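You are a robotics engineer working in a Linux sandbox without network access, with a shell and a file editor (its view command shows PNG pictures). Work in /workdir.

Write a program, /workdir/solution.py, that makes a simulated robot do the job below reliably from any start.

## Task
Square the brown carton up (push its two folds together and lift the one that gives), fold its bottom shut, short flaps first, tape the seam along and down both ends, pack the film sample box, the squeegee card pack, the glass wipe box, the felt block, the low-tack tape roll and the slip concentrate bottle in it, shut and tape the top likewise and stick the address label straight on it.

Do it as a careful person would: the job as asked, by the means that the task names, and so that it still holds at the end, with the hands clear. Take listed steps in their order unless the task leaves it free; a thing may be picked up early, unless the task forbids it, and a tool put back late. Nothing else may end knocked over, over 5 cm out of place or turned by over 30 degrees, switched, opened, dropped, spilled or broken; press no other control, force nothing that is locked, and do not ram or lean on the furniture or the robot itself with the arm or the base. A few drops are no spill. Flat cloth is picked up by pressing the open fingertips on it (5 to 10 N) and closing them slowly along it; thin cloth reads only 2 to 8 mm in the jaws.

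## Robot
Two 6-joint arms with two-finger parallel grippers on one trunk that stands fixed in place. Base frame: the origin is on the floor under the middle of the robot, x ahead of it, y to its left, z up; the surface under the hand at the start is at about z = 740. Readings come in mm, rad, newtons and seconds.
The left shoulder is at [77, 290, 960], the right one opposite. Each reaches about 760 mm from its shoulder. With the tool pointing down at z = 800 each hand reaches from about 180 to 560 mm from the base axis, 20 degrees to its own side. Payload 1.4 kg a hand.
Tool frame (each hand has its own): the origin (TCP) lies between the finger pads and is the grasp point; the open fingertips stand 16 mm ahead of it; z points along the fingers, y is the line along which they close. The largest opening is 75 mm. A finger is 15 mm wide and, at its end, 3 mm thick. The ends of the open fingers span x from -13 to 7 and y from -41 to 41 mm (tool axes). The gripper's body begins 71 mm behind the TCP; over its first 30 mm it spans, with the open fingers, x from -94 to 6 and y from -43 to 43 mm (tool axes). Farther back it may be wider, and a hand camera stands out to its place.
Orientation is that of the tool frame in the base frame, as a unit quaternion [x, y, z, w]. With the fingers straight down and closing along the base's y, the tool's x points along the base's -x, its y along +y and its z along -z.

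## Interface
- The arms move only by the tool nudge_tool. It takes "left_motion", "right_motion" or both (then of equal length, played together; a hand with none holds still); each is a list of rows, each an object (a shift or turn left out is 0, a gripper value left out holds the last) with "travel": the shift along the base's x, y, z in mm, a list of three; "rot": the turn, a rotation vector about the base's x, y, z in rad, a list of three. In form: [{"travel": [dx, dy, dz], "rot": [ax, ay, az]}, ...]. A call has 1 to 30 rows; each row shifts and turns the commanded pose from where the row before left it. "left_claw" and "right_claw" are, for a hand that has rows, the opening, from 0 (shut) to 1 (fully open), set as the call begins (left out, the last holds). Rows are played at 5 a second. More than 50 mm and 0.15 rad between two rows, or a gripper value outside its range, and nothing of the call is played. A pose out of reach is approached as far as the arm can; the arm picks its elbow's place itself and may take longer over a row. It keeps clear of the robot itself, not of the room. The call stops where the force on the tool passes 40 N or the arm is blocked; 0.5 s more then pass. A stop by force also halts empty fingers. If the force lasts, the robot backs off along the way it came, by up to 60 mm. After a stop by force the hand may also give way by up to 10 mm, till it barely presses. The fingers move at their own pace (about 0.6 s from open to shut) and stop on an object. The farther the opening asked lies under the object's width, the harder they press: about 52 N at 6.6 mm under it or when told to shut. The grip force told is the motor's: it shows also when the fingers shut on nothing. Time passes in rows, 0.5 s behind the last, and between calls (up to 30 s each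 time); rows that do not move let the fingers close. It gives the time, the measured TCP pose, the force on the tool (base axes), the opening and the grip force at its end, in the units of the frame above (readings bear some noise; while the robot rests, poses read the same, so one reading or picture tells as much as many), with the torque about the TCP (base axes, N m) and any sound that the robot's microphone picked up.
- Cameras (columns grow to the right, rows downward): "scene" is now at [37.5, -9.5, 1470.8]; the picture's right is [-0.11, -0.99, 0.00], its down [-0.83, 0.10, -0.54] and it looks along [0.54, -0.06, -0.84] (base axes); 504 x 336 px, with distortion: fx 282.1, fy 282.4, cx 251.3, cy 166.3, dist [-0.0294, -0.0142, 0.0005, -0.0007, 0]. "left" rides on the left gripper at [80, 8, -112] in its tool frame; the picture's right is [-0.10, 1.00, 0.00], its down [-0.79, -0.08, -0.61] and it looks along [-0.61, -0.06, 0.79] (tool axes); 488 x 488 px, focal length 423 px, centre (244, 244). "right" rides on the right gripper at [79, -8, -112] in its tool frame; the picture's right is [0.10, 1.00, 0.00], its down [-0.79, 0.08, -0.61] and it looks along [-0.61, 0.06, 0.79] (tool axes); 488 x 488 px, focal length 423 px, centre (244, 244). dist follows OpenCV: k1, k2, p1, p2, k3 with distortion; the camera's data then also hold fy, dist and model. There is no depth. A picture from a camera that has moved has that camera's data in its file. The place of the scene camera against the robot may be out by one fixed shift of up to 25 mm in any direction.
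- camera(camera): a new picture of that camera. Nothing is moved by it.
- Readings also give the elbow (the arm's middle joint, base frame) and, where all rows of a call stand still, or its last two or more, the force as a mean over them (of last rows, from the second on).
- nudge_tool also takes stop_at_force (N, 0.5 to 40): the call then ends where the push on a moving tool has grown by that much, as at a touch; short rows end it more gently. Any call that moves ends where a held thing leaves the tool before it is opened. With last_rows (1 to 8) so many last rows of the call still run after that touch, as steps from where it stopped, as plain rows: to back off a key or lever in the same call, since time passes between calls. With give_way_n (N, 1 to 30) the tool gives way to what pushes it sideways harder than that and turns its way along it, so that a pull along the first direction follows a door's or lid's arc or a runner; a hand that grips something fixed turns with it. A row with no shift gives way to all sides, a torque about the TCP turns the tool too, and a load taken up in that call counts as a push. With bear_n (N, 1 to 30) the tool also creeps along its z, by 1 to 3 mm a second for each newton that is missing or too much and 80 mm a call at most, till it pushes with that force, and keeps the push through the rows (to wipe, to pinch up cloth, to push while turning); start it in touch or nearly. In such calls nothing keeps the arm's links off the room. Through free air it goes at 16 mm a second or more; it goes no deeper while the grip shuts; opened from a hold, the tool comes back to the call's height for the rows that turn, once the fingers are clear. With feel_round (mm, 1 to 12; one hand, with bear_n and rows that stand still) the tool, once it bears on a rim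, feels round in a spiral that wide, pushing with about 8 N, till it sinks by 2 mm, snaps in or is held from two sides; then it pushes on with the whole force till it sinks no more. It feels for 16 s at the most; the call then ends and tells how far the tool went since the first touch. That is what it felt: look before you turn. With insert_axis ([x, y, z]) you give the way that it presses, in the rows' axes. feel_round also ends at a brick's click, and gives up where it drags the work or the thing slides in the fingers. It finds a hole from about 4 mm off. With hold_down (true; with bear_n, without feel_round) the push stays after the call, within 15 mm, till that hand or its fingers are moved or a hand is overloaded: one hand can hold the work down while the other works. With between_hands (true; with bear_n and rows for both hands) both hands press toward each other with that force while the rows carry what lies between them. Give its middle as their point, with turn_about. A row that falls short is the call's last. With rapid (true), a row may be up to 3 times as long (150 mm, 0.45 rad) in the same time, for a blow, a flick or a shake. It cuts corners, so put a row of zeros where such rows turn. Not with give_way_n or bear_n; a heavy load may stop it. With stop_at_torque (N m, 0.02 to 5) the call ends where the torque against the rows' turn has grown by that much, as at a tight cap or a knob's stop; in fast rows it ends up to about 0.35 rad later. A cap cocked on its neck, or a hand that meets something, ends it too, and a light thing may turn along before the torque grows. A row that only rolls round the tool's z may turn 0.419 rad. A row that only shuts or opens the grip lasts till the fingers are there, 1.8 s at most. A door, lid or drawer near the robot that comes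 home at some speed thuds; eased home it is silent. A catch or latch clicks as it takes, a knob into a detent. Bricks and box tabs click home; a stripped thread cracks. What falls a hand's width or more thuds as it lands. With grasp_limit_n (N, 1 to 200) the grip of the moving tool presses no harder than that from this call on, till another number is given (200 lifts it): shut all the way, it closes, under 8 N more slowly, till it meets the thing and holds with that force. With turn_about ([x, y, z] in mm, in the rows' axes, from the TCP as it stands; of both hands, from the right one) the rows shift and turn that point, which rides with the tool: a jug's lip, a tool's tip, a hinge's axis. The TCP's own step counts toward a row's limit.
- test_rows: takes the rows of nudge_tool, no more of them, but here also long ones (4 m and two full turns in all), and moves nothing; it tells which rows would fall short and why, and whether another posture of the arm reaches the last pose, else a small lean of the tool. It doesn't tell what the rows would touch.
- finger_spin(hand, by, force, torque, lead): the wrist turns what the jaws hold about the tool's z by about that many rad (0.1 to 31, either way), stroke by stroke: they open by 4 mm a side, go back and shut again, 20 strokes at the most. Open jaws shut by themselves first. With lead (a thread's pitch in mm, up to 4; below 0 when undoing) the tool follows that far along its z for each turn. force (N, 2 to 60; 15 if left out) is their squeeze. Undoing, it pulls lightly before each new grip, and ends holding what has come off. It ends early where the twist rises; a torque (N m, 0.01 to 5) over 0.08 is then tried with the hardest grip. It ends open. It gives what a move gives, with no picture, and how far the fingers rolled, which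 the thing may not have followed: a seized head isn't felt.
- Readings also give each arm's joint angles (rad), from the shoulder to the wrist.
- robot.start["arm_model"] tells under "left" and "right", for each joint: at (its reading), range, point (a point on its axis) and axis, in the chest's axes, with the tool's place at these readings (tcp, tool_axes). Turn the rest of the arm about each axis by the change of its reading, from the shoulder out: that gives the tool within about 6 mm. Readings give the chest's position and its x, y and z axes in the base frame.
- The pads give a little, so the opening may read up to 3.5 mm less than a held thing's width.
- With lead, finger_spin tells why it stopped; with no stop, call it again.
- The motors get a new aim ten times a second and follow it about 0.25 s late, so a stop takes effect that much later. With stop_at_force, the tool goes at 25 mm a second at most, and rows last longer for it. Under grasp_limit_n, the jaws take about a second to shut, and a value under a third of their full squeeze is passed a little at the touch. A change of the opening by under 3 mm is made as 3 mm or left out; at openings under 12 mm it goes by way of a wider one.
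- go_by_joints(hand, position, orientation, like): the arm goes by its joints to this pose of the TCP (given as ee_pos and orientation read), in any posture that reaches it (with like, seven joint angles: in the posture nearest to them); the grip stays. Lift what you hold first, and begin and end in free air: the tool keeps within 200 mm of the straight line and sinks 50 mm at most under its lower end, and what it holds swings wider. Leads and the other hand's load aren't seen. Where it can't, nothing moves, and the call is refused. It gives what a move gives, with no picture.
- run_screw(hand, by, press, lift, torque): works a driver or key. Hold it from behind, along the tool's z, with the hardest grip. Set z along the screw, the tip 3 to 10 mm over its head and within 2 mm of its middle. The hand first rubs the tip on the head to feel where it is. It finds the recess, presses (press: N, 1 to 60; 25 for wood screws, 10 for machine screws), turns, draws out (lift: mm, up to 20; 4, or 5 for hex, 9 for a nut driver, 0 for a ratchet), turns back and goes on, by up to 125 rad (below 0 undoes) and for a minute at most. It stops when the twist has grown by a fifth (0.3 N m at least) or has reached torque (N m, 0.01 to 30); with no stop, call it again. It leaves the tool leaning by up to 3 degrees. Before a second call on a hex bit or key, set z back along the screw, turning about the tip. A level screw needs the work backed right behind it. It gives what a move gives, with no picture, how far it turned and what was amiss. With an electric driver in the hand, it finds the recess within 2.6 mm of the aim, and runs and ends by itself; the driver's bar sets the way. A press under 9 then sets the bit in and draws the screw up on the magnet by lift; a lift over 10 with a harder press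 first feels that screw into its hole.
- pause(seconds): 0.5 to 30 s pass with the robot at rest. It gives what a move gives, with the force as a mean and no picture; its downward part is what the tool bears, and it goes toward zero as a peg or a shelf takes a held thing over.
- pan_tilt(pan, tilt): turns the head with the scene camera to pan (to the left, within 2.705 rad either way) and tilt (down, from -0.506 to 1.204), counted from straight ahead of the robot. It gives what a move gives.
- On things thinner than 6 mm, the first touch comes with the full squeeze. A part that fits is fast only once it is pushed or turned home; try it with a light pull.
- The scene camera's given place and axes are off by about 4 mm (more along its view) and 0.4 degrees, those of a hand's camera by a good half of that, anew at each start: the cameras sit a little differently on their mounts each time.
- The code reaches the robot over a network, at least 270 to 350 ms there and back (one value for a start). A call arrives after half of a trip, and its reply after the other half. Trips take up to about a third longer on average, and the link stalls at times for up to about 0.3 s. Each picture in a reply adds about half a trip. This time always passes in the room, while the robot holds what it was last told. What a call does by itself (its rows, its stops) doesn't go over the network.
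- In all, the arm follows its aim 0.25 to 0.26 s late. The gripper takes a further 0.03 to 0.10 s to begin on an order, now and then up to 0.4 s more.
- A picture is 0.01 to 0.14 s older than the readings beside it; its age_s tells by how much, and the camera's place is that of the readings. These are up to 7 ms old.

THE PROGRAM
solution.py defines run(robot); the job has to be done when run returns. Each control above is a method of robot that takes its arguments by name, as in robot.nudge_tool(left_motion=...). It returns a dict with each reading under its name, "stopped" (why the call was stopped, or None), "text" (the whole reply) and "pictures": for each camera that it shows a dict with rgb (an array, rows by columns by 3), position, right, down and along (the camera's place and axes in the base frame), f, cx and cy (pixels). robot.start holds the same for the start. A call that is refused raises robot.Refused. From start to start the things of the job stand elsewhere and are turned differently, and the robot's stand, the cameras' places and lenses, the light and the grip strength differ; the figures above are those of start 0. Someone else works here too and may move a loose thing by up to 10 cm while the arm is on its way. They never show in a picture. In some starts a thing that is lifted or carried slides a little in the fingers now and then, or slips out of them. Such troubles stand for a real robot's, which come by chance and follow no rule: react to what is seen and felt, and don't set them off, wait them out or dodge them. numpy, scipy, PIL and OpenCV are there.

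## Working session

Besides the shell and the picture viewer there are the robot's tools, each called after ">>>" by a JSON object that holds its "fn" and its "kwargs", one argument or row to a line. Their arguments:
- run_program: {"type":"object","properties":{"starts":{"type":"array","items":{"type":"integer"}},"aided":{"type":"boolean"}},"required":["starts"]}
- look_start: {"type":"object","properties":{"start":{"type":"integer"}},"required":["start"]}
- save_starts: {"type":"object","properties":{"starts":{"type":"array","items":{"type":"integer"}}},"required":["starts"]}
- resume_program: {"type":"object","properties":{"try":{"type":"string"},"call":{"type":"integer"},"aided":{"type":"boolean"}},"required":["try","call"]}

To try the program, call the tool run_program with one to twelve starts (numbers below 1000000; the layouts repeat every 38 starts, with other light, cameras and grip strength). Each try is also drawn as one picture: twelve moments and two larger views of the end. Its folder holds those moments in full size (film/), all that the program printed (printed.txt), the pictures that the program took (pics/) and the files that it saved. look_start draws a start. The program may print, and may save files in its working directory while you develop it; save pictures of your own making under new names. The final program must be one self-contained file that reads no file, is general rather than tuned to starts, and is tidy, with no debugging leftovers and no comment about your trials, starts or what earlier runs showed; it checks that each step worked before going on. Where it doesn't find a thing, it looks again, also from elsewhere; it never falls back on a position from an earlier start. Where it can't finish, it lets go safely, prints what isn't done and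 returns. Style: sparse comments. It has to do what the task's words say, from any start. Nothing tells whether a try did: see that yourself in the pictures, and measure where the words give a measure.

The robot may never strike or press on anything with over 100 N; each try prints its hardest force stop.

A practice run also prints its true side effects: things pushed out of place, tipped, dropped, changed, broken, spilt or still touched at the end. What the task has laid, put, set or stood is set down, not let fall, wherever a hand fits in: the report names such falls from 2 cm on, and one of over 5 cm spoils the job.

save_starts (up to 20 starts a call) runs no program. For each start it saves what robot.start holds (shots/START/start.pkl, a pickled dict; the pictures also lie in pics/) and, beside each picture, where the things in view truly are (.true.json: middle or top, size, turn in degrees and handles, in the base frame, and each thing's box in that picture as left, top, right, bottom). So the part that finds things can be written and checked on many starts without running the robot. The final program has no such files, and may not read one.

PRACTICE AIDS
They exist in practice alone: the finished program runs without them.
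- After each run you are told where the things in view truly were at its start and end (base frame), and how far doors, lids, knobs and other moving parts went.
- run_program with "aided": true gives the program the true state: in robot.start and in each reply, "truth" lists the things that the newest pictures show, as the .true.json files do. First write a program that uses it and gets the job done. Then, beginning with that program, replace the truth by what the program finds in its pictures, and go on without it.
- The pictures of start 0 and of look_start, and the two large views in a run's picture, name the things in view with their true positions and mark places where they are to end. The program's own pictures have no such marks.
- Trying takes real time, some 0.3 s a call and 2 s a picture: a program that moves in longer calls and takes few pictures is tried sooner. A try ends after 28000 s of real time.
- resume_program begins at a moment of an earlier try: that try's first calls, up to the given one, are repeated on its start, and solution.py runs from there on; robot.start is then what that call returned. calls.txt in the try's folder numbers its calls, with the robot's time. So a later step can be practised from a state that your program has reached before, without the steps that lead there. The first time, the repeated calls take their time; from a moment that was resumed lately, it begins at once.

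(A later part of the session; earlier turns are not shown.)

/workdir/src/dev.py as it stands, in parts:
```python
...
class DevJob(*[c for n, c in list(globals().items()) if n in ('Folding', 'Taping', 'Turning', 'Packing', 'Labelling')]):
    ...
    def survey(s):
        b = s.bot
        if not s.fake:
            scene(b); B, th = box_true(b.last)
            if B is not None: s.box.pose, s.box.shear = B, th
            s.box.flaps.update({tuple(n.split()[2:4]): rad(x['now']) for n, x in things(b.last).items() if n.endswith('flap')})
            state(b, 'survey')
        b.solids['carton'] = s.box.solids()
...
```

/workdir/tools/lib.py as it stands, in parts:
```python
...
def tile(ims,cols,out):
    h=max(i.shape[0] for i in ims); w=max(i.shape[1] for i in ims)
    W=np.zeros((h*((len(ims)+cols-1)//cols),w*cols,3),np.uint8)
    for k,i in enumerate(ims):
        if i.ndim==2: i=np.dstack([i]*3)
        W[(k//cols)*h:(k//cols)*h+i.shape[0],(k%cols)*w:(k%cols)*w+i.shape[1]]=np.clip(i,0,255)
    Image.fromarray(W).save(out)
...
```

```bash
cd /workdir && cat src/turn.py src/pack.py src/label.py src/sight.py
```

```text
# ---------------------------------------------------------------- moving the carton

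class Turning:
    def clasps(self, path, spot, axis):
        """Ways to hold the carton between two fingertips on a line through spot, along a path of poses."""
        b, box = self.bot, self.box
        half = (LENGTH * axis[0] + WIDTH * axis[1]) / 2 + BOARD
        marks = path[::max(1, (len(path) - 1) // 3)]
        rooms = [{'carton': [(T @ inv(box.pose) @ P, size) for P, size in box.solids()]} for T in marks]
        side = np.sign(sum(T[:3, :3] @ axis for T in marks) @ (-0.2, 1, 0))

        def tips(h, poses, lean, off, roll, gap):
            n = axis * side * SIGN[h]
            return [pointed(apply(T, spot + n * (half + gap)), leaning(heading_of(T[:3, :3] @ -n) + rad(off), rad(lean), rad(roll))) for T in poses]

        def options(h):
            for way in itertools.product((20, 35, 50, 65, 75), (0, -20, 20, -40, 40), range(-180, 180, 30)):
                score = 25.0
                for T, room in zip(tips(h, marks, *way, 0), rooms):
                    score = min(score, b.merit(h, [T], skip=['arm', 'fingers'], opening=0, instead=room)) if score > 0 else score
                if score > 0:
                    score = min(score, b.merit(h, tips(h, marks[::3], *way, 30), skip=['arm', 'carton'], opening=0) + 10)
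                yield score - 0.04 * abs(way[1]) + 0.03 * way[0], way
        best = {h: max(options(h), key=lambda o: o[0]) for h in SIDES}
        print('   clasp', best) #DEV
        return min(score for score, _ in best.values()), lambda h, poses, gap: tips(h, poses, *best[h][1], gap)

    def lead(self, path, tips, force, speed):
        b = self.bot

        def squeeze(T, f):
            inward = {h: unit(tips(h, [T], 0)[0][:3, 3] - tips(h, [T], 1)[0][:3, 3]) for h in SIDES}
            return {h: f * inward[h] for h in SIDES}
        b.travel(**{h: tips(h, path[:1], 30)[0] for h in SIDES}, claw={'left': 0, 'right': 0})
        b.move(**{h: tips(h, path[:1], 12) for h in SIDES}, speed=60)
        b.settle(*SIDES)
        b.move(**{h: tips(h, path[:1], 2) for h in SIDES}, speed=25)
        b.move(press=squeeze(path[0], force), least=8)
        self.note('clasped') #DEV
        for i in range(1, len(path), 2):
            part = path[i:i + 2]
            if b.move(**{h: tips(h, part, 2) for h in SIDES}, press=squeeze(part[-1], force), speed=speed) or norm(b.error('left') - b.error('right')) > 25:
                return
            self.tipnote() #DEV
        b.move(press=squeeze(path[-1], 0), least=8)
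        b.move(**{h: tips(h, path[-1:], 30) for h in SIDES}, speed=50)
        self.box.pose = path[-1]
        self.survey()

    def lay_down(self):
        """Tip the carton, which stands on its top flaps, away from the robot onto a long wall."""
        B = self.box.pose
        ahead = B[:3, 1] * np.sign(B[:3, 1] @ (1, 0.5, 0))
        pivot = B[:3, 3] - 50 * ahead - 5 * EZ
        steps = ((0, 0, 0), (10, 6, 20), (20, 12, 37), (30, 18, 49), (40, 24, 57), (55, 30, 62), (65, 55, 50), (75, 75, 28), (90, 85, 5))
        path = [shifted(turned(B, np.cross(EZ, ahead), rad(a), pivot), on * ahead + up * EZ) for a, on, up in steps]
        score, tips = self.clasps(path, apply(inv(B), pivot), EX)
        self.lead(path, tips, 11.0, 35)

    def move_box(self, goal):
        """Slide the standing carton to another place between two fingertips."""
        B = self.box.pose
        path = [blend(B, goal, t) for t in np.linspace(0, 1, 5)]
        step = abs((goal[:3, 3] - B[:3, 3]) @ B[:3, :3])
        ways = [(*self.clasps(path, spot, axis), axis) for spot, axis in ((vec(0, 45, 0), EX), (vec(0, -45, 0), EX), (vec(0, 0, 0), EY))]
        tips, = self.choose([(score + 10 * (step @ axis) / (norm(step) + 1), tips) for score, tips, axis in ways], 'move the carton')
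        self.lead(path, tips, 7.0, 40)


# ---------------------------------------------------------------- packing

class Good:
    """A thing to pack. Its pose is the middle of its underside, x along its long side."""

    def __init__(self, name, size, hue, slot, grip, is_round=False):
        self.name, self.size, self.hue, self.is_round = name, vec(*size), hue, is_round
        self.slot, self.grip = vec(*slot), grip
        self.pose = None

    def solid(self, P=None):
        half = self.size / 2
        return block(self.pose if P is None else P, (-half[0], -half[1], 0), (half[0], half[1], self.size[2]))


def all_goods():
    """In packing order. The slot is on the carton's floor; the grip is lean, place along and height of the fingertips."""
    return [Good('glass wipe box', (70, 48, 28), 185, (70, 23, 0), (35, -8, 8)),
            Good('low-tack tape roll', (52, 52, 19), 52, (72, -31, 0), (35, -5, 7), True),
            Good('squeegee card pack', (88, 54, 18), 22, (-18, 20, 0), (8, 30, 6)),
            Good('film sample box', (140, 36, 36), 220, (-30, -29, 0), (0, 34, 21)),
            Good('felt block', (70, 36, 24), 32, (-2, -28, 36), (0, 4, 8)),
            Good('slip concentrate bottle', (34, 34, 71), 100, (0, 19, 18), (0, 0, 24), True)]


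def grip_on(lean, along, height):
    return pointed((along, 0, height), leaning(0, rad(lean), math.pi))


class Packing:
    def place_good(self, good, P):
        good.pose = P
        self.bot.solids[good.name] = [good.solid()]

    def grips(self, h, good, kinds):
        """Ways to take a good from the table: score, its frame for that grip, and the grip."""
        b = self.bot
        outward = heading_of(good.pose[:3, 3] - (60, SIGN[h] * 300, 0)) - heading_of(good.pose[:3, 0])
        for turn in outward + np.radians([0, 25, -25, 50, -50, 80, -80]) if good.is_round else (0, math.pi):
            P = good.pose @ pose(R=rot(EZ, turn))
            for kind in kinds:
                T, wide = P @ grip_on(*kind), min(good.size[1] + 22, 75)
                score = b.merit(h, [T, self.hover(T), shifted(T, 40 * EZ)], 14, skip=['arm', 'table', good.name], opening=wide)
                yield score - 0.1 * kind[0] - 0.05 * abs(kind[1]) - abs(wrap(turn - outward)), h, P, kind

    def hover(self, T):
        return shifted(T, 8 * EZ - 62 * T[:3, 2])

    def take(self, good, h, P, kind):
        """Grasp and lift a good; False if it has been moved meanwhile or is not in the fingers."""
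        b, arm = self.bot, self.bot.arm[h]
        grip = grip_on(*kind)
        self.alone(h, self.hover(P @ grip), claw={h: min(good.size[1] + 22, 75)})
        b.settle(h, within=2)
        before = good.pose
        self.find_good(good, h)
        if norm(good.pose[:3, 3] - before[:3, 3]) > 15:
            return False
        P = good.pose @ inv(before) @ P
        b.move(**{h: shifted(P @ grip, (good.size[2] + 8 - kind[2]) * EZ)}, speed=80)
        b.settle(h, within=2, tries=2)
        b.move(**{h: P @ grip}, speed=50)
        b.settle(h, within=2.5, tries=1)
        b.move(claw={h: 0}, rest=4, grasp_limit_n=25)
        self.note('gripped w%.1f' % b.width(h)) #DEV
        if abs(b.width(h) - good.size[1] + 1.5) > 5:
            b.move(claw={h: 75}, rest=2)
            b.move(**{h: self.hover(P @ grip)})
            return False
        del b.solids[good.name]
        arm.load = (0.6, np.zeros(3))
        arm.holds = beads([good.solid(inv(grip))], 18)
        return not b.move(**{h: shifted(P @ grip, 40 * EZ)}, speed=90)

    def let_go(self, h, good, P):
        b, arm = self.bot, self.bot.arm[h]
        arm.load, arm.holds = (0.0, np.zeros(3)), np.zeros((0, 4))
        b.move(claw={h: good.size[1] + 8}, rest=2, grasp_limit_n=200)
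        self.place_good(good, P)

    def free_spots(self, good):
        """Places on the table, out of the carton's way, where the left hand can take a good for packing."""
        others = [s for name, group in self.bot.solids.items() if name != good.name for s in group]
        for reach, bearing, turn in itertools.product(range(300, 500, 30), range(-15, 50, 8), (0, 30, -30)):
            spot = vec(60, 300, TABLE) + reach * rot(EZ, rad(bearing)) @ EX
            P = pose(spot, rot(EZ, rad(bearing + turn)))
            points = beads([good.solid(P)], 18)[:, :3]
            room = min(distances(points, others).min() - 35, self.on_table(points), self.off_work(points), 25)
            if room > 0:
                yield room - 0.05 * abs(turn), P

    def any_grip(self, good):
        length, _, height = good.size
        kinds = itertools.product((0, 20, 32, 42), [0] if length < 80 else [0, -0.25 * length], [max(7, height / 3)])
        return max(self.grips('left', good, list(kinds)), key=lambda o: o[0])

    def lane(self, good):
        """Places on the table along which a good can slide to where the left hand reaches down."""
        start = good.pose[:3, 3]
        grid = start + 20.0 * np.stack(np.meshgrid(np.arange(-20, 6), np.arange(-15, 30), [0], indexing='ij'), -1)[:, :, 0]
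        body = beads([good.solid()], 30)[:, :3] - start
        others = [s for name, group in self.bot.solids.items() if name != good.name for s in group]
        room = distances(grid[:, :, None] + body, others).min(-1) - 18
        reach = [np.linalg.norm(grid[..., :2] - (60, SIGN[h] * 300), axis=-1) for h in SIDES]
        toll = 1 + np.clip(20 - room, 0, 40) ** 2 / 60 + 30 * (np.minimum(*reach) > 725)
        value = np.where((reach[0] < 465) & (room > 20) & (grid[..., 0] > 340), 0.0, 1e4)
        steps = np.hypot(*np.mgrid[-1:2, -1:2])
        for _ in range(70):
            value = np.minimum(value, ndimage.grey_erosion(value, structure=-steps, mode='nearest') + toll)
        cell, cells = np.array((20, 15)), []
        value = np.pad(value, 1, constant_values=1e5)
        while value[cell[0] + 1, cell[1] + 1] > 0 and len(cells) < 40:
            cell = cell + np.unravel_index(np.argmin(value[cell[0]:cell[0] + 3, cell[1]:cell[1] + 3] + steps), (3, 3)) - 1
            cells.append(grid[tuple(cell)])
        return np.array(cells)

    def drag(self, good):
        """Draw a good that is hard to reach nearer, with a fingertip on its top."""
        b = self.bot
        lane = self.lane(good)
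        if not len(lane):
            raise Trouble('found no way to take the ' + good.name)

        def top():
            onward = unit(lane[min(2, len(lane) - 1)] - good.pose[:3, 3])
            return good.pose[:3, 3] + (good.size[2] + 3) * EZ - onward * (19 if good.is_round else 0.2 * good.size[1])

        def options():
            for h, lean, roll, veer in itertools.product(SIDES, (35, 48, 60), (180, 120, -120), (0, 20, -20)):
                def touch(spot):
                    return pointed(spot, leaning(heading_of(spot - (60, SIGN[h] * 300, 0)) + rad(veer), rad(lean), rad(roll)))
                if b.merit(h, [touch(top()), shifted(touch(top()), 35 * EZ)], skip=['arm', good.name], opening=0) > 2:
                    path = (touch(top() + spot - good.pose[:3, 3]) for spot in lane)
                    path = list(itertools.takewhile(lambda T: b.merit(h, [T], skip=['arm', good.name], opening=0) > 0, path))
                    yield len(path) + 4 * (h == 'left') - 0.01 * (lean + abs(veer)) if path else -1, h, touch(top()), path
        h, T, path = self.choose(options(), 'reach the ' + good.name)
        self.alone(h, shifted(T, 35 * EZ), claw={h: 0})
        before = good.pose[:3, 3]
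        self.find_good(good, h)
        off = good.pose[:3, 3] - before
        if norm(off) > 15:
            return
        b.move(**{h: shifted(T, off + 12 * EZ)}, speed=60)
        b.settle(h)
        b.move(**{h: shifted(T, off)}, speed=30)
        b.move(press={h: -4.5 * EZ}, least=3)
        b.move(**{h: [shifted(U, off) for U in path]}, speed=50)
        b.move(press={h: np.zeros(3)}, least=2)
        b.move(**{h: shifted(b.aim(h), 35 * EZ)}, speed=80)
        self.place_good(good, shifted(good.pose, path[-1][:3, 3] - T[:3, 3]))
        self.find_good(good, h)

    def shift_good(self, good):
        """Set a good down on a free spot, lying well for packing."""
        b = self.bot
        score, _, P, kind = self.any_grip(good)
        if score < -6:
            return self.drag(good)
        grip = grip_on(*kind)

        def spots():
            for room, Q in sorted(self.free_spots(good), key=lambda o: -o[0])[:40]:
                poses = [Q @ grip, self.hover(Q @ grip), Q @ grip_on(*good.grip), self.hover(Q @ grip_on(*good.grip))]
                yield min(room, b.merit('left', poses, skip=['arm', 'table', good.name], opening=75)), Q
        Q, = self.choose(spots(), 'put the %s down' % good.name)
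        if self.take(good, 'left', P, kind):
            b.travel(left=shifted(Q @ grip, 40 * EZ))
            b.move(left=shifted(Q @ grip, 12 * EZ), speed=80)
            b.settle('left', within=2, tries=1)
            b.move(left=Q @ grip, speed=30)
            self.let_go('left', good, Q)
            b.move(left=self.hover(Q @ grip), speed=100)

    def floor(self):
        """Frame on the carton's floor, x along it and away from the left shoulder."""
        B = self.box.pose
        x = B[:3, 0] * np.sign(B[:3, 0] @ (B[:3, 3] - (60, 300, 0)))
        return pose(apply(B, (0, 0, -RIM['left'])), np.column_stack([x, np.cross(EZ, x), EZ]))

    def way_in(self, good, K):
        """Tool poses from above the flaps down to the good's slot, each with the most room."""
        b = self.bot
        lean, along, height = good.grip
        spot = good.slot + (along, 0, height)
        cant = rot(EX, math.asin(np.sign(spot[1]) * max(0, abs(spot[1]) + good.size[1] / 2 - 42) / 80))
        path = [K @ pointed(spot + 3 * EZ, cant @ leaning(0, rad(lean), math.pi))]
        while apply(path[0], b.arm['left'].holds[:, :3])[:, 2].min() < TABLE + 205:
            def options():
                for dx, dy, tilt in itertools.product((0, -4, 4, -9, 9), (0, -0.25 * spot[1] * (len(path) > 2)), (0, -3, 3, 7)):
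                    if len(path) > 1 or not tilt:
                        T = K @ pointed(spot + (dx, dy, 22), cant @ leaning(0, rad(lean + tilt), math.pi))
                        score = b.merit('left', [T], 18, skip=['arm', *[g.name for g in self.goods]], opening=good.size[1] + 8)
                        yield score - 0.05 * (abs(dx) + abs(tilt)), vec(dx, dy, 22), tilt, T
            score, step, tilt, T = max(options(), key=lambda o: o[0])
            spot, lean = spot + step, lean + tilt
            path.insert(0, T)
        return path

    def pack(self, good):
        b = self.bot
        for _ in range(6):
            score, h, P, kind = max(self.grips('left', good, [good.grip]), key=lambda o: o[0])
            if score < -3:
                self.shift_good(good)
            elif self.take(good, h, P, kind):
                break
        self.survey()
        K = self.floor()
        path = self.way_in(good, K)
        b.travel(left=path[0])
        b.move(left=path[1:3], speed=60)
        b.settle('left', within=2)
        b.move(left=path[3:-2], speed=45)
        b.settle('left', within=2.5, tries=1)
        b.move(left=path[-2:], speed=30)
        self.note('in') #DEV
        self.let_go('left', good, K @ pose(good.slot))
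        b.move(left=path[-2::-1], speed=80)
        self.survey()

    def on_table(self, points):
        return points[:, 0].min() - 300

    def off_work(self, points):
        return np.linalg.norm(points[:, :2] - (420, 0), axis=1).min() - 215


# ---------------------------------------------------------------- labelling

LABEL, LABEL_LEVEL, BITE = vec(114, 76), TABLE + 75.5, 15.0


def label_grip(pitch, roll):
    """The tool in the label's frame (x from its free end to its rear), fingers above and below it."""
    return pointed((BITE - LABEL[0] / 2, 0, 0), leaning(0, rad(90 - pitch), rad(roll)))


class Labelling:
    def label_lies(self, L):
        self.label = L
        self.bot.solids['feeder'] = [block(L, (-33, -60, -75), (85, 60, 0))]

    def label_spots(self):
        S = self.seam('top')
        return [S @ pose((0, side * 29, 0), rot(EZ, turn)) for side in (1, -1) for turn in (0, math.pi)]

    def take_label(self):
        b = self.bot

        def options():
            for pitch, roll, goal in itertools.product((10, 20, 30), (90, -90), self.label_spots()):
                T, laid = self.label @ label_grip(pitch, roll), shifted(goal @ label_grip(35, roll), 3 * EZ)
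                score = min(b.merit('right', [T, T @ pose((0, 0, -45)), shifted(T, 50 * EZ)], skip=['arm', 'fingers'], opening=24),
                            b.merit('right', [laid, laid @ pose((0, 0, -40)), shifted(laid, 50 * EZ)], skip=['arm', 'fingers'], opening=0) + 10)
                yield score - 0.2 * pitch, pitch, roll, goal
        pitch, roll, goal = self.choose(options(), 'take the label', -8)
        grip = label_grip(pitch, roll)
        self.alone('right', self.label @ grip @ pose((0, 0, -45)), claw={'right': 24})
        b.settle('right')
        self.find_label()
        T = self.label @ grip
        b.move(right=shifted(T, -22 * self.label[:3, 0]), speed=50)
        b.settle('right')
        b.move(right=T, speed=40)
        self.shot('at') #DEV
        b.move(claw={'right': 0}, rest=4)
        self.shot('shut') #DEV
        for back, up in ((3, 12), (12, 30), (30, 50), (60, 60)):
            b.move(right=shifted(T, up * EZ - back * self.label[:3, 0]), speed=25)
            self.shot('pull') #DEV
        return roll, goal

    def stick_label(self, roll, goal):
        b, along = self.bot, goal[:3, 0]

        def lowered(height):
            return shifted(goal @ label_grip(32, roll), (height + 3) * EZ + 0.56 * height ** 2 / (LABEL[0] - BITE) * along)
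        self.alone('right', lowered(75))
        b.settle('right')
        b.move(right=[lowered(z) for z in (52, 35, 20, 8, 3)], speed=25, rest=3)
        b.move(right=lowered(6), claw={'right': 12}, rest=4)
        b.move(right=shifted(lowered(6), -32 * along), speed=20)
        b.move(right=shifted(lowered(6), 45 * EZ - 45 * along), speed=80)

    def dab_label(self, L):
        b = self.bot

        def options():
            for h, veer, lean, roll in itertools.product(SIDES, (0, 180), (10, 25, 40), (180, 0)):
                R = leaning(rad(veer), rad(lean), rad(roll))
                poses = [L @ pointed((x, 0, z), R) for x in (-50, 50) for z in (0, 35)]
                yield b.merit(h, poses, skip=['arm', 'fingers'], opening=38) - 0.1 * lean, h, veer, lean, R
        h, _, _, R = self.choose(options(), 'press the label on')
        self.alone(h, L @ pointed((50, 0, 35), R), claw={h: 38})
        for x in np.linspace(50, -50, 8):
            b.move(**{h: L @ pointed((x, 0, 12), R)}, press={h: np.zeros(3)}, speed=60, least=2)
            b.move(**{h: L @ pointed((x, 0, 0), R)}, press={h: -7 * EZ}, least=3, rest=1)
            b.move(**{h: L @ pointed((x, 0, 12), R)}, press={h: np.zeros(3)}, least=2)
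        b.move(**{h: L @ pointed((-50, 0, 45), R)})


# ---------------------------------------------------------------- looking

def camera_mount(h):
    s = SIGN[h]
    x, z = unit((-0.10 * s, 1, 0)), unit((-0.61, -0.06 * s, 0.79))
    x = unit(x - z * (x @ z))
    return pose((80, 8 * s, -112), np.column_stack([x, np.cross(z, x), z]))


def peering(h, target, R, distance):
    """The tool pose with axes R from which the hand's camera sees a target above the fingers."""
    mount = camera_mount(h)
    return pointed(target, R, mount[:3, 3] + distance * unit(mount[:3, :3] @ (0, -0.2, 1)))


class Looking:
    def varied_poses(self, h, target, count):
        """Poses that show a target to the hand's camera, with the joints set as differently as may be."""
        b, rng = self.bot, np.random.default_rng(0)
        poses = [peering(h, target, R, rng.uniform(340, 440)) for R in Rotation.random(2500, rng).as_matrix()
                 if R[2, 2] < 0.1 and (R @ camera_mount(h)[:3, :3] @ (0, -0.2, 1))[2] < -0.62]
        poses = [T for T in poses if solve_arm(h, T)[1] > 0.2 and b.merit(h, [T], 40) > 33]
        Q = np.array([b.posture(h, T) for T in poses]) * (2, 1.5, 1.5, 1, 1, 0.7)
        chosen = [int(np.argmin(np.linalg.norm(Q - Q.mean(0), axis=1)))]
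        while len(chosen) < min(count, len(Q)):
            chosen.append(int(np.argmax(np.linalg.norm(Q[:, None] - Q[chosen], axis=2).min(1))))
        here = b.posture(h) * (2, 1.5, 1.5, 1, 1, 0.7)
        while chosen:
            k = min(chosen, key=lambda k: norm(Q[k] - here))
            chosen.remove(k)
            here = Q[k]
            yield poses[k]
```

```bash
cd /workdir && cat src/dev.py tools/dry.py tools/mk.sh tools/lib.py; for f in e3 e4 h4 i2 k1 l1 l2 m2 n1; do echo "## $f"; cat exp/$f.py; done
```

```text
import time, json, sys, pickle
np.set_printoptions(precision=1, suppress=True, linewidth=200)
T0 = time.time()
QUIET = [False]
def _log(self, hands):
    L = self.last
    for h in hands:
        if QUIET[0]: break
        T = self.at(h); a = self.aim(h)
        print('  [%.1f] %s p%s e%s r%s F%s w%.1f' % (L['time_s'], h[0], T[:3, 3].round(0).astype(int), (T[:3, 3] - a[:3, 3]).round(1), np.degrees(rotvec(T @ inv(a))).round(0).astype(int), self.push(h), L[h + '_width']))
    extra = [l for l in L['text'].split('\n') if not any(l.startswith(k) for k in ('time_s', 'left_', 'right_', 'chest', 'head pan', 'left joints', 'right joints'))]
    extra = [l for l in extra if l and not l.startswith('stops so far')]
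    if L['stopped'] or extra: print('   >> [%.1f]' % L['time_s'], ' / '.join(extra)[:300])
Bot.log = _log
def things(r):
    t = r.get('truth') or []
    t = t['things'] if isinstance(t, dict) else t
    return {x['name']: x for x in t}
def snap(b, cam='scene', note='', show='carton'):
    r = b.robot.camera(camera=cam)
    T = things(r); o = []
    for n, x in T.items():
        if any(k in n for k in show.split(',')) and 'inside' not in n:
            n = n.replace('brown carton ', '').replace(' flap', '').replace('bottom', 'B').replace('top', 'T')
            if 'now' in x: o.append('%s %d' % (n, x['now']) + (' c%s' % [int(a) for a in x['centre']] if 'wall' in n else ''))
            else: o.append('%s %s y%d t%d' % (n, [int(a) for a in x['centre']], x['yaw'], x['tilt']))
    print('SNAP', cam, note, 'wall %.0f' % (time.time() - T0), '; '.join(o))
    return r
NCALL = [0]
class Counted:
    def __init__(s, r): s.r = r; s.start = r.start; s.Refused = r.Refused
    def __getattr__(s, n):
        f = getattr(s.r, n)
        def g(**k):
            NCALL[0] += 1
            return f(**k)
        return g
def devbot(robot, start=None):
    import os
    robot = Counted(robot)
    b = Bot(robot); S = robot.start
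    if robot.start['time_s'] > 0:
        import glob
        c = []
        for f in glob.glob('/workdir/ck/%s_*.pkl' % start):
            t, x = map(float, os.path.basename(f)[:-4].split('_')[1:3])
            if -0.3 < S['time_s'] - t < 1.6 and abs(x - S['left_ee_pos'][0]) < 1.5: c.append((-os.path.getmtime(f), f))
        key = min(c)[1][9:]
        b.arm, b.memo = pickle.load(open('/workdir/' + key, 'rb'))
        b.arm = {h: Arm.__new__(Arm) for h in SIDES} if False else {h: _arm(d) for h, d in b.arm.items()}
    else:
        b.memo = {}
        S = pickle.load(open('/workdir/v/skew.pkl', 'rb'))
        for h in SIDES:
            b.arm[h].skew = S[str(start), h]; b.resync(h)
    b.start = start; b.solids = b.memo.setdefault('solids', {})
    return b
def _arm(d):
    a = Arm.__new__(Arm); a.opening, a.holds = 0.0, np.zeros((0, 4)); a.__dict__.update(d); return a
def ck(b, note=''):
    L = b.last
    pickle.dump(({h: a.__dict__ for h, a in b.arm.items()}, b.memo), open('/workdir/ck/%s_%.1f_%.1f.pkl' % (b.start, L['time_s'], L['left_ee_pos'][0]), 'wb'))
    print('CK', note, L['time_s'], 'call +%d' % NCALL[0])
def tip(p, R): return pose(np.asarray(p, float) - R @ vec(0, 0, 16), R)
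def live(b, keys='wall'):
    T = things(b.last); o = []
    for n, x in T.items():
        if any(k in n for k in keys.split(',')) and 'inside' not in n:
            n = n.replace('brown carton ', '').replace(' flap', '').replace('bottom', 'B').replace('top', 'T')
            if 'now' in x: o.append('%s %d' % (n, x['now']) + (' c%s' % [int(a) for a in x['centre']] if 'wall' in n else ''))
            else: o.append('%s %s y%d t%d' % (n, [int(a) for a in x['centre']], x['yaw'], x['tilt']))
    return '; '.join(o)
def true_carton(r):
    T = things(r); i = T['brown carton inside']
    return i
CAM = {'left': pose((80, 8, -112), np.column_stack([unit([-0.10, 1, 0]), unit(np.cross([-0.61, -0.06, 0.79], [-0.10, 1, 0])), unit([-0.61, -0.06, 0.79])])),
       'right': pose((79, -8, -112), np.column_stack([unit([0.10, 1, 0]), unit(np.cross([-0.61, 0.06, 0.79], [0.10, 1, 0])), unit([-0.61, 0.06, 0.79])]))}
def look(h, target, d, dist, up):
    """tool pose so that the camera looks along d at target; 'up' = where picture top points"""
    d = unit(d); y = -unit(np.asarray(up, float) - d * np.dot(up, d)); C = pose(np.asarray(target, float) - d * dist, np.column_stack([np.cross(y, d), y, d]))
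    U, _, V = np.linalg.svd(CAM[h][:3, :3])
    return C @ turned(np.eye(4), EX, rad(-6)) @ inv(pose(CAM[h][:3, 3], U @ V))
def save_view(b, h, name):
    r = b.robot.camera(camera=h); p = dict(r['pictures'][h]); v = View(p)
    if h in SIDES: P = b.at(h) @ inv(b.reading(h)) @ v.pose @ small(b.arm[h].skew[16:22])
    else: P = v.pose
    pickle.dump((p, P, {k: b.at(k) for k in SIDES}, things(r)), open(name + '.pkl', 'wb'))
    return r
def gun_true(r):
    g = [x for n, x in things(r).items() if 'gun' in n]
    return pose(g[0]['centre'], rot(EZ, rad(g[0]['yaw']))) if g else None
def gunpose(B, s, z, lam):
    x = vec(-math.sin(lam), 0, -math.cos(lam)); y = vec(-math.cos(lam), 0, math.sin(lam)); R = np.column_stack([x, y, np.cross(x, y)])
    return B @ pose(vec(s, 0, z) - R @ vec(142, -50, 0), R)
def extra(b):
    return [l for l in b.last['text'].split('\n') if not any(l.startswith(k) for k in ('time_s', 'left_', 'right_', 'chest', 'head pan', 'left joints', 'right joints'))]
def box_true(r):
    """box frame: x to right wall, z to top, y to front wall; shear angle"""
    T = things(r); w = [x['now'] for n, x in T.items() if n.endswith(('left wall', 'right wall'))] + [180 - x['now'] for n, x in T.items() if n.endswith('back wall')]
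    th = rad(np.mean(w)) if w else rad(88); c, s = 75 * math.cos(th), 75 * math.sin(th)
    M = dict(front=(-c, s + 1.75), back=(c, -s - 1.75), left=(-111.75, 0), right=(111.75, 0)); P = []; Q = []
    for n, x in T.items():
        k = n.split()[2:]
        if n == 'brown carton': P.append((*M['front'], 0)); Q.append(x['centre'])
        elif n == 'brown carton inside': P.append((-c, s - 74.2, -45)); Q.append(x['top'])
        elif n.startswith('brown') and k[-1] == 'wall': P.append((*M[k[0]], 0)); Q.append(x['centre'])
        elif n.startswith('brown') and k[-1] == 'flap':
            P.append((*M[k[0]], (50.5 if k[0] in ('front', 'back') else 46.8) * (1 if k[1] == 'top' else -1))); Q.append(x['pivot'])
    if len(P) < 3: return None, th
    P, Q = np.array(P), np.array(Q); U, S, V = np.linalg.svd((Q - Q.mean(0)).T @ (P - P.mean(0)))
    if S[1] < 500: return None, th
    R = U @ np.diag([1, 1, np.linalg.det(U @ V)]) @ V
    return pose(Q.mean(0) - R @ P.mean(0), R), th
def boxline(b, r=None):
    r = r or b.last; B, th = box_true(r)
    f = ' '.join('%s%s%d' % (n.split()[2][0].upper(), n.split()[3][0], x['now']) for n, x in sorted(things(r).items(), key=lambda a: a[0].split()[::-1]) if n.endswith('flap') and abs(x['now']) >= 2)
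    if B is None: return 'nobox ' + f
    return 'box %d,%d,%d yaw%.0f%s sh%.0f %s' % (*B[:3, 3], deg(math.atan2(B[1, 0], B[0, 0])), (' z%.2f,%.2f,%.2f' % tuple(B[:3, 2])) * int(abs(B[2, 2]) < 0.9995), deg(th), f)
def state(b, note=''):
    print(note, '%.0fs' % b.last['time_s'], boxline(b), '|', ' '.join('%s e%d,%d,%d F%d,%d,%d' % (h[0], *b.error(h).round(), *b.push(h).round()) for h in SIDES), b.last['stopped'] or '')
def scene(b):
    r = b.robot.camera(camera='scene'); b.last = {**b.last, 'truth': r.get('truth')}; return r

def true_world(b, start=None):
    T = {}
    for c in ('scene', 'left', 'right'): T.update({x['name']: x for x in json.load(open('/workdir/shots/%d/pics/000_%s.true.json' % (b.start, c)))['things']})
    T.update(things(b.last))
    for n, x in T.items():
        if 'size' in x and 'centre' in x and not n.startswith('brown'):
            b.solids[n] = [(pose(x['centre'], rot(EZ, rad(x['yaw']))), vec(*x['size']) / 2)]
    if b.start == 15:
        b.solids['poster'] = [block(np.eye(4), (720, -180, 740), (950, 240, 1010))]
        b.solids.setdefault('label feeder', [block(pose((656, -285, 777)), (-85, -60, -37), (60, 60, 40))])
        b.solids.setdefault('red tape gun', [(pose((475, -390, 769)), vec(160, 70, 29))])
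    see_box(b)
def see_box(b):
    B, th = box_true(b.last)
    if B is not None:
        T = things(b.last); A = b.memo.setdefault('flaps', {})
        A.update({tuple(n.split()[2:4]): rad(x['now']) for n, x in T.items() if n.endswith('flap')})
        c = Carton(B, th); c.flaps.update(A); b.solids['carton'] = c.solids()
    return B, th

class DevJob(*[c for n, c in list(globals().items()) if n in ('Folding', 'Taping', 'Turning', 'Packing', 'Labelling')]):
    def __init__(s, robot, start):
        s.fake = type(robot).__name__ == 'Fake'; QUIET[0] = True
        s.bot = b = robot.bot() if s.fake else devbot(robot, start); s.box = b.memo.get('box')
        if s.box is not None: c = Carton(None, 0); c.__dict__.update(s.box); s.box = c
        if not s.fake:
            scene(b)
            if 'poster' not in b.solids: true_world(b)
            if s.box is None: s.box = Carton(*box_true(b.last))
        s.survey()
        s.gun = b.memo.get('gun')
        if s.gun is None:
            b.solids.pop('red tape gun', None)
            s.gun_lies(pose((469, -396, 769), rot(EZ, rad(2))))
        s.goods = all_goods()
        for g in s.goods:
            if g.name in b.solids: T, half = b.solids[g.name][0]; s.place_good(g, shifted(T, -half[2] * EZ))
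    def find_good(s, good, h):
        if s.fake: s.bot.robot.w = good.size[1] - 1; return
        x = things(s.bot.robot.camera(camera=h)).get(good.name) or things(scene(s.bot)).get(good.name)
        old = heading_of(good.pose[:3, 0]); yaw = old if good.is_round else old + wrap(rad(x['yaw']) - old, math.pi)
        s.place_good(good, pose((*x['centre'][:2], TABLE), rot(EZ, yaw)))
    def goods_line(s):
        if s.fake: return
        K = s.floor(); o = []
        for g in s.goods:
            x = things(s.bot.last).get(g.name)
            if x and abs(apply(inv(K), x['centre'])[:2]).max() < 110: o.append('%s %s y%d t%d' % (g.name[:4], apply(inv(K), vec(*x['centre']) - (0, 0, g.size[2] / 2)).round().astype(int), deg(wrap(rad(x['yaw']) - heading_of(K[:3, 0]), math.pi)), x['tilt']))
        print('    ', '; '.join(o))
    def find_gun(s, grip):
        if not s.fake:
            s.gun_lies(gun_true(s.bot.robot.camera(camera='right'))); print('gun', s.gun[:3, 3], deg(math.atan2(s.gun[1, 0], s.gun[0, 0])))
    def survey(s):
        b = s.bot
        if not s.fake:
            scene(b); B, th = box_true(b.last)
            if B is not None: s.box.pose, s.box.shear = B, th
            s.box.flaps.update({tuple(n.split()[2:4]): rad(x['now']) for n, x in things(b.last).items() if n.endswith('flap')})
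            state(b, 'survey')
        b.solids['carton'] = s.box.solids()
    def rep(s, S, t):
        if not s.fake: print('  roll', t, s.roller(S).round(0), 'F', (s.bot.push('right') @ S[:3, :3]).round(0), boxline(s.bot)[:22])
    def tipnote(s):
        if s.fake: return
        b=s.bot; scene(b); P=box_true(b.last)[0]
        print('   ',boxline(b)[:44],*([apply(inv(P)@b.at(h),TIP).round() for h in SIDES] if P is not None else []),*[b.error(h).round() for h in SIDES])
    def find_label(s): pass
    def shot(s, t, h='right'):
        if s.fake: return
        b=s.bot; r=b.robot.camera(camera=h); x=things(r).get('address label'); print(t, 'e',b.error(h).round(),'F',b.push(h).round(),'w',b.width(h), x and (x['centre'],x['yaw'],x['tilt'],x['foot_top_z']))
    def note(s, t):
        if not s.fake: scene(s.bot); state(s.bot, t)
    def ck(s, t=''):
        s.bot.memo['box'] = dict(s.box.__dict__); s.bot.memo['gun'] = s.gun
        if not s.fake: ck(s.bot, t)
"""dry.py CKFILE|lying : run solution.py against a kinematic fake"""
import sys,glob,os
exec(open('/workdir/solution.py').read())
class Fake:
    fake=True; Refused=RuntimeError
    def __init__(s): s.start=pickle.load(open('/workdir/shots/15/start.pkl','rb')); s.t=0; s.n=0
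    def bot(s):
        b=Bot(s); b.start=15; s.b=b
        f=sys.argv[1] if len(sys.argv)>1 else max(glob.glob('/workdir/ck/*'),key=os.path.getmtime)
        if f=='start':
            b.memo={}; b.solids=b.memo['solids']={}; b.last={**b.last,'truth':[]}; true_world(b); b.memo['box']=dict(Carton(pose((445,-40,746),np.column_stack([-EY,-EZ,EX])),rad(2)).__dict__); return b
        A,b.memo=pickle.load(open(f,'rb')); b.arm={h:_arm(d) for h,d in A.items()}; b.solids=b.memo.setdefault('solids',{})
        if 'poster' not in b.solids:
            b.last={**b.last,'truth':[]}; true_world(b); b.memo['box']=dict(Carton(pose((448,-29,818),rot(EZ,rad(-2))@np.column_stack([-EY,-EZ,EX])),rad(84)).__dict__)
        b.last=s.reply(0); return b
    def reply(s,dt):
        s.t+=dt; s.n+=1; r={**s.start,'time_s':s.t,'stopped':None,'text':''}
        for h,a in s.b.arm.items():
            T=arm_points(h,a.joints(a.aim)[0])[4]; r[h+'_ee_pos']=T[:3,3]; r[h+'_orientation']=Rotation.from_matrix(T[:3,:3]).as_quat(); r[h+'_width']=max(s.claw.get(h,a.opening),s.w if s.firm else 0)
        return r
    claw={}; w=0; firm=False
    def nudge_tool(s,**k):
        s.claw.update({h:75*k[h+'_claw'] for h in SIDES if h+'_claw' in k}); s.firm=k.get('grasp_limit_n',25 if s.firm else 200)<200
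        return s.reply(0.9+0.2*len(k.get('left_motion') or k['right_motion']))
    def pause(s,seconds): return s.reply(seconds)
    def camera(s,**k): return {**s.reply(0.4),'truth':[]}
F=Fake(); t=time.time(); run(F); print('dry: %d calls, %.0f s sim, %.1f s cpu'%(F.n,F.t,time.time()-t))
#!/bin/bash
# mk.sh exp.py : dev build
cd /workdir; cat $(cat src/ORDER) src/dev.py "$@" > solution.py; python3 -m py_compile solution.py
exec(''.join(open('/workdir/'+f).read() for f in open('/workdir/src/ORDER').read().split())+open('/workdir/src/dev.py').read())
from PIL import Image, ImageDraw
def tile(ims,cols,out):
    h=max(i.shape[0] for i in ims); w=max(i.shape[1] for i in ims)
    W=np.zeros((h*((len(ims)+cols-1)//cols),w*cols,3),np.uint8)
    for k,i in enumerate(ims):
        if i.ndim==2: i=np.dstack([i]*3)
        W[(k//cols)*h:(k//cols)*h+i.shape[0],(k%cols)*w:(k%cols)*w+i.shape[1]]=np.clip(i,0,255)
    Image.fromarray(W).save(out)
def draw(v,segs,s=1,col=(0,255,0),im=None,camera=None):
    if im is None: im=cv2.resize(v.rgb.astype(np.uint8),None,fx=s,fy=s,interpolation=cv2.INTER_CUBIC)
    for a,b in segs:
        p=(v.project(np.linspace(a,b,8),camera)+0.5)*s-0.5
        cv2.polylines(im,[np.round(np.clip(p,-5000,5000)*16).astype(np.int32)],False,col,1,cv2.LINE_AA,4)
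    return im
def loadpic(path):
    d=json.load(open(path[:-4]+'.json')); d['rgb']=np.array(Image.open(path).convert('RGB')); return d
def loadview(f):
    p,P,at,T=pickle.load(open(f,'rb')); v=View(p); v.pose=P; v.at=at; v.T=T; return v
def ortho(v,F,xr,yr,s=3):
    """picture rectified on the plane z=0 of F; x up, y left"""
    X,Y=np.meshgrid(np.arange(xr[1],xr[0],-1/s),np.arange(yr[1],yr[0],-1/s),indexing='ij')
    p=v.project(apply(F,np.stack([X,Y,0*X],-1))); im=sample(v.rgb,p); im[~v.inside(p,0)]=0
    im=np.ascontiguousarray((255*(np.clip(im,0,255)/255)**0.6).astype(np.uint8))
    for x in range(int(math.ceil(xr[0]/20))*20,int(xr[1]),20):
        r=min(int((xr[1]-x)*s),im.shape[0]-1); im[r,::4]=(0,255,0); cv2.putText(im,str(x),(2,r),0,0.35,(0,255,255))
    for y in range(int(math.ceil(yr[0]/20))*20,int(yr[1]),20):
        c=min(int((yr[1]-y)*s),im.shape[1]-1); im[::4,c]=(0,255,0); cv2.putText(im,str(y),(c,10),0,0.35,(0,255,255))
    return im
def tri(obs):
    A=np.zeros((3,3));B=np.zeros(3)
    for v,p in obs:
        d=unit(v.rays(np.array(p,float))); M=np.eye(3)-np.outer(d,d); A+=M; B+=M@v.pose[:3,3]
    x=np.linalg.solve(A,B); return x,[round(norm(v.project(x)-p),1) for v,p in obs]
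class FakeRobot:
    start=pickle.load(open('/workdir/shots/15/start.pkl','rb'))
    def nudge_tool(s,**k): return {**s.start,'stopped':None,'text':''}
def fake():
    b=Bot(FakeRobot()); QUIET[0]=True; b.memo={}; b.start=15
    for h in SIDES: b.arm[h].aim=pose((200,SIGN[h]*480,1000),facing(-EZ,-EX))
    return b
## e3
def run(robot):
    b=devbot(robot,15)
    def lean(a): return facing([0.15,math.sin(rad(a)),-math.cos(rad(a))],-EX)
    QUIET[0]=True
    X,Y=445,35
    b.swing(left=tip((X,Y+125,830),lean(0)),right=tip((X,Y-275,830),lean(0)),claw={'left':0,'right':0})
    for aL,aR,f in ((-25,8,26),(-12,0,26),(-35,15,26),(0,15,26)):
        r=snap(b,show='xx'); i=true_carton(r); yaw=rad(i['yaw']+90); F=pose(vec(*i['top'][:2],0),rot(EZ,yaw))@pose((45,0,0))
        print('TRY',aL,aR,f,i)
        RL=lean(aL); RR=lean(aR); u=F[:3,1]
        b.move(left=F@tip((0,125,790),RL),right=F@tip((0,-275,790),RR))
        b.move(left=F@tip((0,125,760),RL),right=F@tip((0,-275,760),RR)); b.settle(*SIDES)
        b.move(left=F@tip((0,125,740),RL),right=F@tip((0,-275,740),RR),speed=40)
        b.move(left=F@tip((0,112,740),RL),right=F@tip((0,-263,740),RR),speed=40)
        b.move(press={'left':-f*u-2*EZ,'right':f*u+0.5*EZ},least=12)
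        snap(b,show='wall')
        for z in (2,4,6,9,12,16,22,30):
            s=b.move(right=F@tip((0,-263+z*z/300,740+z),RR),speed=10)
            print(z,b.error('right'),b.push('right'),b.error('left'),live(b))
            if s or b.error('right')[1]>15: break
        if things(b.last).get('brown carton left wall',{}).get('now',0)>8: ck(b); return
        b.move(press={'left':(0,0,0),'right':(0,0,0)},least=5)
        b.move(left=F@tip((0,135,790),RL),right=F@tip((0,-285,790),RR)); b.settle(*SIDES)
## e4
def run(robot):
    b=devbot(robot,15); QUIET[0]=True
    def lean(a): return facing([0.15,math.sin(rad(a)),-math.cos(rad(a))],-EX)
    X,Y=445,35; F=pose((X,Y,0))
    r=snap(b,show='wall')
    for th,f,l in ((25,12,3),(35,8,-2),(50,6,-8),(65,6,-14),(80,6,-20),(90,6,-22),(100,6,-24)):
        c=vec(0,-110-150*math.cos(rad(th)),3.5+150*math.sin(rad(th))); d=unit(vec(0,110,0)-c)
        R=lean(l); p=c+vec(0,-7,740)+R[:,2]*12
        b.move(right=F@tip(p,R),press={'right':f*d,'left':(0,-f*d[1],-2)},speed=40)
        print(th,b.error('right'),b.push('right'),b.error('left'),b.push('left'),live(b))
    snap(b,'right',show='wall'); snap(b,show='carton')
    ck(b,'over')
    b.move(press={'right':(0,0,0),'left':(0,0,0)},least=4);  print(live(b))
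    for k in range(4):
        b.move(right=shifted(b.aim('right'),(0,-15,8)),speed=30); print(b.error('right'),b.push('right'),live(b))
    for k in range(3):
        b.last=robot.pause(seconds=3); print(live(b))
    snap(b,show='carton')
    ck(b,'free')
## h4
def run(robot):
    j=DevJob(robot,15); b=j.bot
    b.move(left=shifted(b.aim('left'),(0,40,10)),right=shifted(b.aim('right'),(-20,-60,-5)))
    b.move(left=shifted(b.aim('left'),(0,0,100)))
    j.stand_up('bottom',[(0.05*abs(x-445)+0.3*abs(a-138),pose((x,-70,866),rot(EZ,rad(a))@np.column_stack([-EX,EY,-EZ]))) for x in (445,425) for a in (138,130,120)])
    j.ck('stood')
    for w in SHORT: j.press_flap(w,'bottom',105)
    for w in SHORT: j.break_crease(w,'bottom',36,22,dwell=6)
    j.ck('short')
    for w in LONG: j.press_flap(w,'bottom',90,dwell=3)
    j.ck('long')
    j.turn_gun(); j.grip_gun(WORK_GRIP); j.ck('gun')
    j.tape('bottom')
## i2
def run(robot):
    j=DevJob(robot,15); b=j.bot
    goals=[(0.1*math.hypot(x-390,y-40)+0.3*abs(a-140),pose((x,y,740+54),rot(EZ,rad(a+f)))) for x,y in ((390,40),(410,20),(430,0),(420,50)) for a in (140,130,120) for f in (0,180)]
    j.stand_up('top',goals); j.ck('upright')
## k1
def run(robot):
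    j=DevJob(robot,15); b=j.bot
    b.travel(right=j.aside('right'))
    for g in j.goods:
        print(g.name)
        j.pack(g); j.goods_line(); j.ck(g.name)
## l1
def run(robot):
    j=DevJob(robot,15); b=j.bot
    near,far=sorted(SHORT,key=lambda w:-j.box.crease(w,'top')[1,3])
    for w in (far,near): j.press_flap(w,'top',dwell=2)
    j.break_crease(far,'top',30,22,dwell=6); j.ck('short'); j.goods_line()
    first,second=sorted(LONG,key=lambda w:j.box.crease(w,'top')[0,3])
    j.press_flap(first,'top',dwell=3,pinned=near); j.ck('first')
    j.press_flap(second,'top',dwell=3,pinned=first); j.ck('long')
## l2
def run(robot):
    j=DevJob(robot,15); b=j.bot
    j.grip_gun(WORK_GRIP); j.ck('gun')
    j.tape('top'); j.survey(); j.ck('taped')
    j.grip_gun(FIRST_GRIP); j.lay_gun(pose((469, -396, 769), rot(EZ, rad(2))),FIRST_GRIP); j.survey(); j.ck('back')
## m2
def run(robot):
    j=DevJob(robot,15); b=j.bot; S=j.seam('top')
    T=max([(b.merit('left',[T],skip=['arm']),i,T) for i,up in enumerate([EZ,-EZ,EY,-EY]) for T in [look('left',vec(790,-40,810),vec(1,-0.1,-0.45),230,up)]])
    b.travel(left=T[2],claw={'left':75}); 
    if not j.fake: save_view(b,'left','poster')
    b.travel(left=j.aside('left'))
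    j.stick_label(*b.memo['lab'] if 'lab' in b.memo else (90,j.label_spots()[0])); j.ck('stuck')
    T=max([(b.merit('left',[T],skip=['arm']),i,T) for i,up in enumerate([EX,-EX,EY,-EY]) for T in [look('left',apply(S,(0,0,0)),S[:3,:3]@(-0.6,0,-1),230,up)]])
    j.alone('left',T[2],claw={'left':75}); j.shot('end','left')
## n1
class J(Folding, Looking): pass
def run(robot):
    fake=type(robot).__name__=='Fake'; QUIET[0]=True
    j=J(); j.bot=b=robot.bot() if fake else Bot(robot); b.solids.clear()
    b.solids['low']=[block(np.eye(4),(200,-700,700),(900,700,815))]
    b.solids['poster']=[block(np.eye(4),(700,-450,740),(950,450,1010))]
    b.travel(left=j.aside('left'),right=j.aside('right'),claw={'left':75,'right':75})
    out=[]; T={}
    def shot(c):
        if fake: return
        r=robot.camera(camera=c); T.update(things(r))
        out.append(dict(cam=c,pic=r['pictures'][c],last={k:v for k,v in b.last.items() if k not in('pictures','truth')},way={h:b.arm[h].way for h in SIDES},truth=things(r)))
    for pan,tilt in ((0.5,0.95),(-0.5,0.95),(0,1.0)):
        if not fake: b.last=robot.pan_tilt(pan=pan,tilt=tilt)
        shot('scene')
    if fake: c=vec(*map(float,sys.argv[2:4]),745)
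    else:
        C,_=box_true({'truth':list(T.values())}); c=C[:3,3]
    b.solids['poster']=[block(np.eye(4),(min(700,c[0]+240),-450,740),(950,450,1010))]
    for h in SIDES:
        n=0
        for P in j.varied_poses(h,c,12):
            try: s=b.travel(**{h:P})
            except Trouble as e: print(e); continue
            if s: print(h,s,extra(b))
            shot(h); n+=1
        b.travel(**{h:j.aside(h)}); print(h,n,end=' ')
    if not fake: pickle.dump(out,open('survey.pkl','wb'))
```

```bash
cd /workdir && cat > /tmp/a.py <<'E'
exec(open('/workdir/tools/lib.py').read())
ims=[]
for s in (0,5,8,12):
    D=pickle.load(open(f'/workdir/runs/055_start{s}/survey.pkl','rb'))
    ims.append(cv2.resize(np.asarray(D[2]['pic']['rgb']),None,fx=1.5,fy=1.5,interpolation=cv2.INTER_CUBIC))
    print(s,len(D),{k:(np.round(v,2) if k!='rgb' and k!='model' else '') for k,v in D[2]['pic'].items() if k in('f','position','along','dist')})
tile(ims,2,'/workdir/v/a.png')
E
rm -f v/a.png; python3 /tmp/a.py; cat tools/fitcal.py | head -80
```

```text
0 27 {'position': array([  37.9,   -0.1, 1470.7]), 'along': array([ 0.5, -0. , -0.8]), 'f': np.float64(282.1), 'dist': array([-0., -0.,  0., -0.,  0.])}
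5 27 {'position': array([  37.7,    0. , 1470.5]), 'along': array([ 0.5,  0. , -0.8]), 'f': np.float64(285.9), 'dist': array([-0., -0.,  0., -0.,  0.])}
8 27 {'position': array([  37.8,    0. , 1470.7]), 'along': array([ 0.5,  0. , -0.8]), 'f': np.float64(277.5), 'dist': array([-0., -0.,  0., -0.,  0.])}
12 27 {'position': array([  37.7,    0.1, 1470.6]), 'along': array([ 0.5,  0. , -0.8]), 'f': np.float64(242.9), 'dist': array([-0., -0.,  0., -0.,  0.])}
exec(open('/workdir/tools/lib.py').read())
def model(g):
    zl,zb,hl,hs,ex,fl=g
    def z(x): return zl+(zb-zl)*min(1,(x+110)/150)
    S=[]  # a,b,outward,kind
    def add(a,b,o,k): S.append((vec(*a,z(a[0])),vec(*b,z(b[0])),vec(*o,0),k))
    add((-110-ex,-42),(-110-ex,42),(-1,0),0); add((260+ex,-45),(260+ex,45),(1,0),0)
    for s in (-1,1):
        add((-100,s*hs),(32,s*hs),(0,s),0); add((50,s*hl),(250,s*hl),(0,s),0)
        add((-110+fl,s*55),(-110+fl,s*115),(-1,0),0); add((260-1.5,s*58),(260-1.5,s*120),(1,0),0)
        add((40,s*55),(40,s*115),(1,0),1)
        add((-100,s*46.8),(32,s*46.8),(0,s),2); add((50,s*50.5),(250,s*50.5),(0,s),2)
    add((40,-40),(40,40),(1,0),2)
    P=[];N=[];Tn=[];K=[];I=[]
    for i,(a,b,o,k) in enumerate(S):
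        n=int(np.hypot(*(a-b)[:2])/7)
        for t in np.linspace(0,1,n): P.append(a+(b-a)*t);N.append(o);Tn.append(unit(b-a));K.append(k);I.append(i)
    return map(np.array,(P,N,Tn,K,I))
def gmask(ims):
    sat=np.abs(ims[...,0]-ims[...,2]).max(0)
    return cv2.dilate(cv2.morphologyEx((sat<45).astype(np.uint8),cv2.MORPH_OPEN,np.ones((5,5))),np.ones((9,9)))
def measure(v,cam,P,N,Tn,K,mask,rng):
    p=v.project(P,cam); t=v.project(P+Tn,cam)-p; t/=np.linalg.norm(t,axis=1,keepdims=True)
    n=np.stack([-t[:,1],t[:,0]],1); n*=np.sign(((v.project(P+N,cam)-p)*n).sum(1))[:,None]
    s=np.arange(-rng-5,rng+5.01,0.5)
    G=p[:,None,None]+n[:,None,None]*s[None,:,None,None]+t[:,None,None]*np.arange(-3,3.1,1.5)[None,None,:,None]
    prof=sample(v.rgb[...,0].copy(),G).mean(2); bad=(sample(mask.astype(np.float32),G).max(2)>0)|~v.inside(G[:,:,2])
    d=-ndimage.gaussian_filter1d(prof,1.6,axis=1,order=1)*2*np.clip(np.roll(prof,3,1)/170,0,1)**2
    l=ndimage.gaussian_filter1d(prof,4,axis=1,order=2)*4
    sc=np.where(K[:,None]==0,d,l); sc[bad]=0; sc[:,:10]=0; sc[:,-10:]=0
    k=sc.argmax(1); ii=np.arange(len(k)); m=sc[ii,k]
    ok=(m>np.array([8,3,0.5])[K])&(k>10)&(k<len(s)-11)&~bad[ii,np.clip(k+4,0,len(s)-1)]&~bad[ii,np.clip(k-4,0,len(s)-1)]
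    k=np.clip(k,1,len(s)-2); a,b,c=sc[ii,k-1],sc[ii,k],sc[ii,k+1]
    off=s[k]+0.25*(a-c)/np.minimum(a-2*b+c,-1e-6)
    return p+n*off[:,None],n,ok
def dpose(x): return pose(x[:3],Rotation.from_rotvec(x[3:]/300).as_matrix())
g0=[7.5,12.8,126,122.3,0,3]
res=[];ims=[];allr=[]
for run in sys.argv[1:]:
  C,data=pickle.load(open(f'/workdir/runs/{run}/cal.pkl','rb'))
  F=pose(vec(*C['centre'][:2],740),rot(EZ,rad(C['yaw'])))
  P,N,Tn,K,I=model(g0); P=apply(F,P); N=N@F[:3,:3].T; Tn=Tn@F[:3,:3].T
  for h in SIDES:
    D=[d for d in data if d['h']==h]; mask=gmask(np.array([d['pic']['rgb'] for d in D]).astype(np.float32))
    for d in D:
        v=View(d['pic']); x=np.zeros(6)
        for rng,fs in ((30,5),(16,3),(8,1.5),(4,0.6),(3,0.4)):
            q,n,ok=measure(v,v.pose@dpose(x),P,N,Tn,K,mask,rng)
            if rng>10: ok&=K<2
            f=lambda x:np.r_[((v.project(P[ok],v.pose@dpose(x))-q[ok])*n[ok]).sum(1),x*(0.15 if rng>10 else 0.01)]
            o=optimize.least_squares(f,x,loss='cauchy',f_scale=fs); x=o.x
        r=f(x)[:-6]; sd=np.sqrt(np.diag(np.linalg.inv(o.jac.T@o.jac)))*0.5
        res.append(dict(run=run,h=h,last=d['last'],cam=v.pose,true=v.pose@dpose(x),n=ok.sum(),mad=np.median(abs(r)),sd=sd,aim=d['aim'],H=o.jac.T@o.jac))
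        allr+=list(zip(I[ok],r))
pickle.dump(res,open('/workdir/v/calres.pkl','wb'))
print([ (r['n'].item(),round(float(r['mad']),2)) for r in res[::6]])
allr=np.array(allr); print([round(float(np.median(allr[allr[:,0]==i,1])),2) for i in range(I.max()+1)])
```

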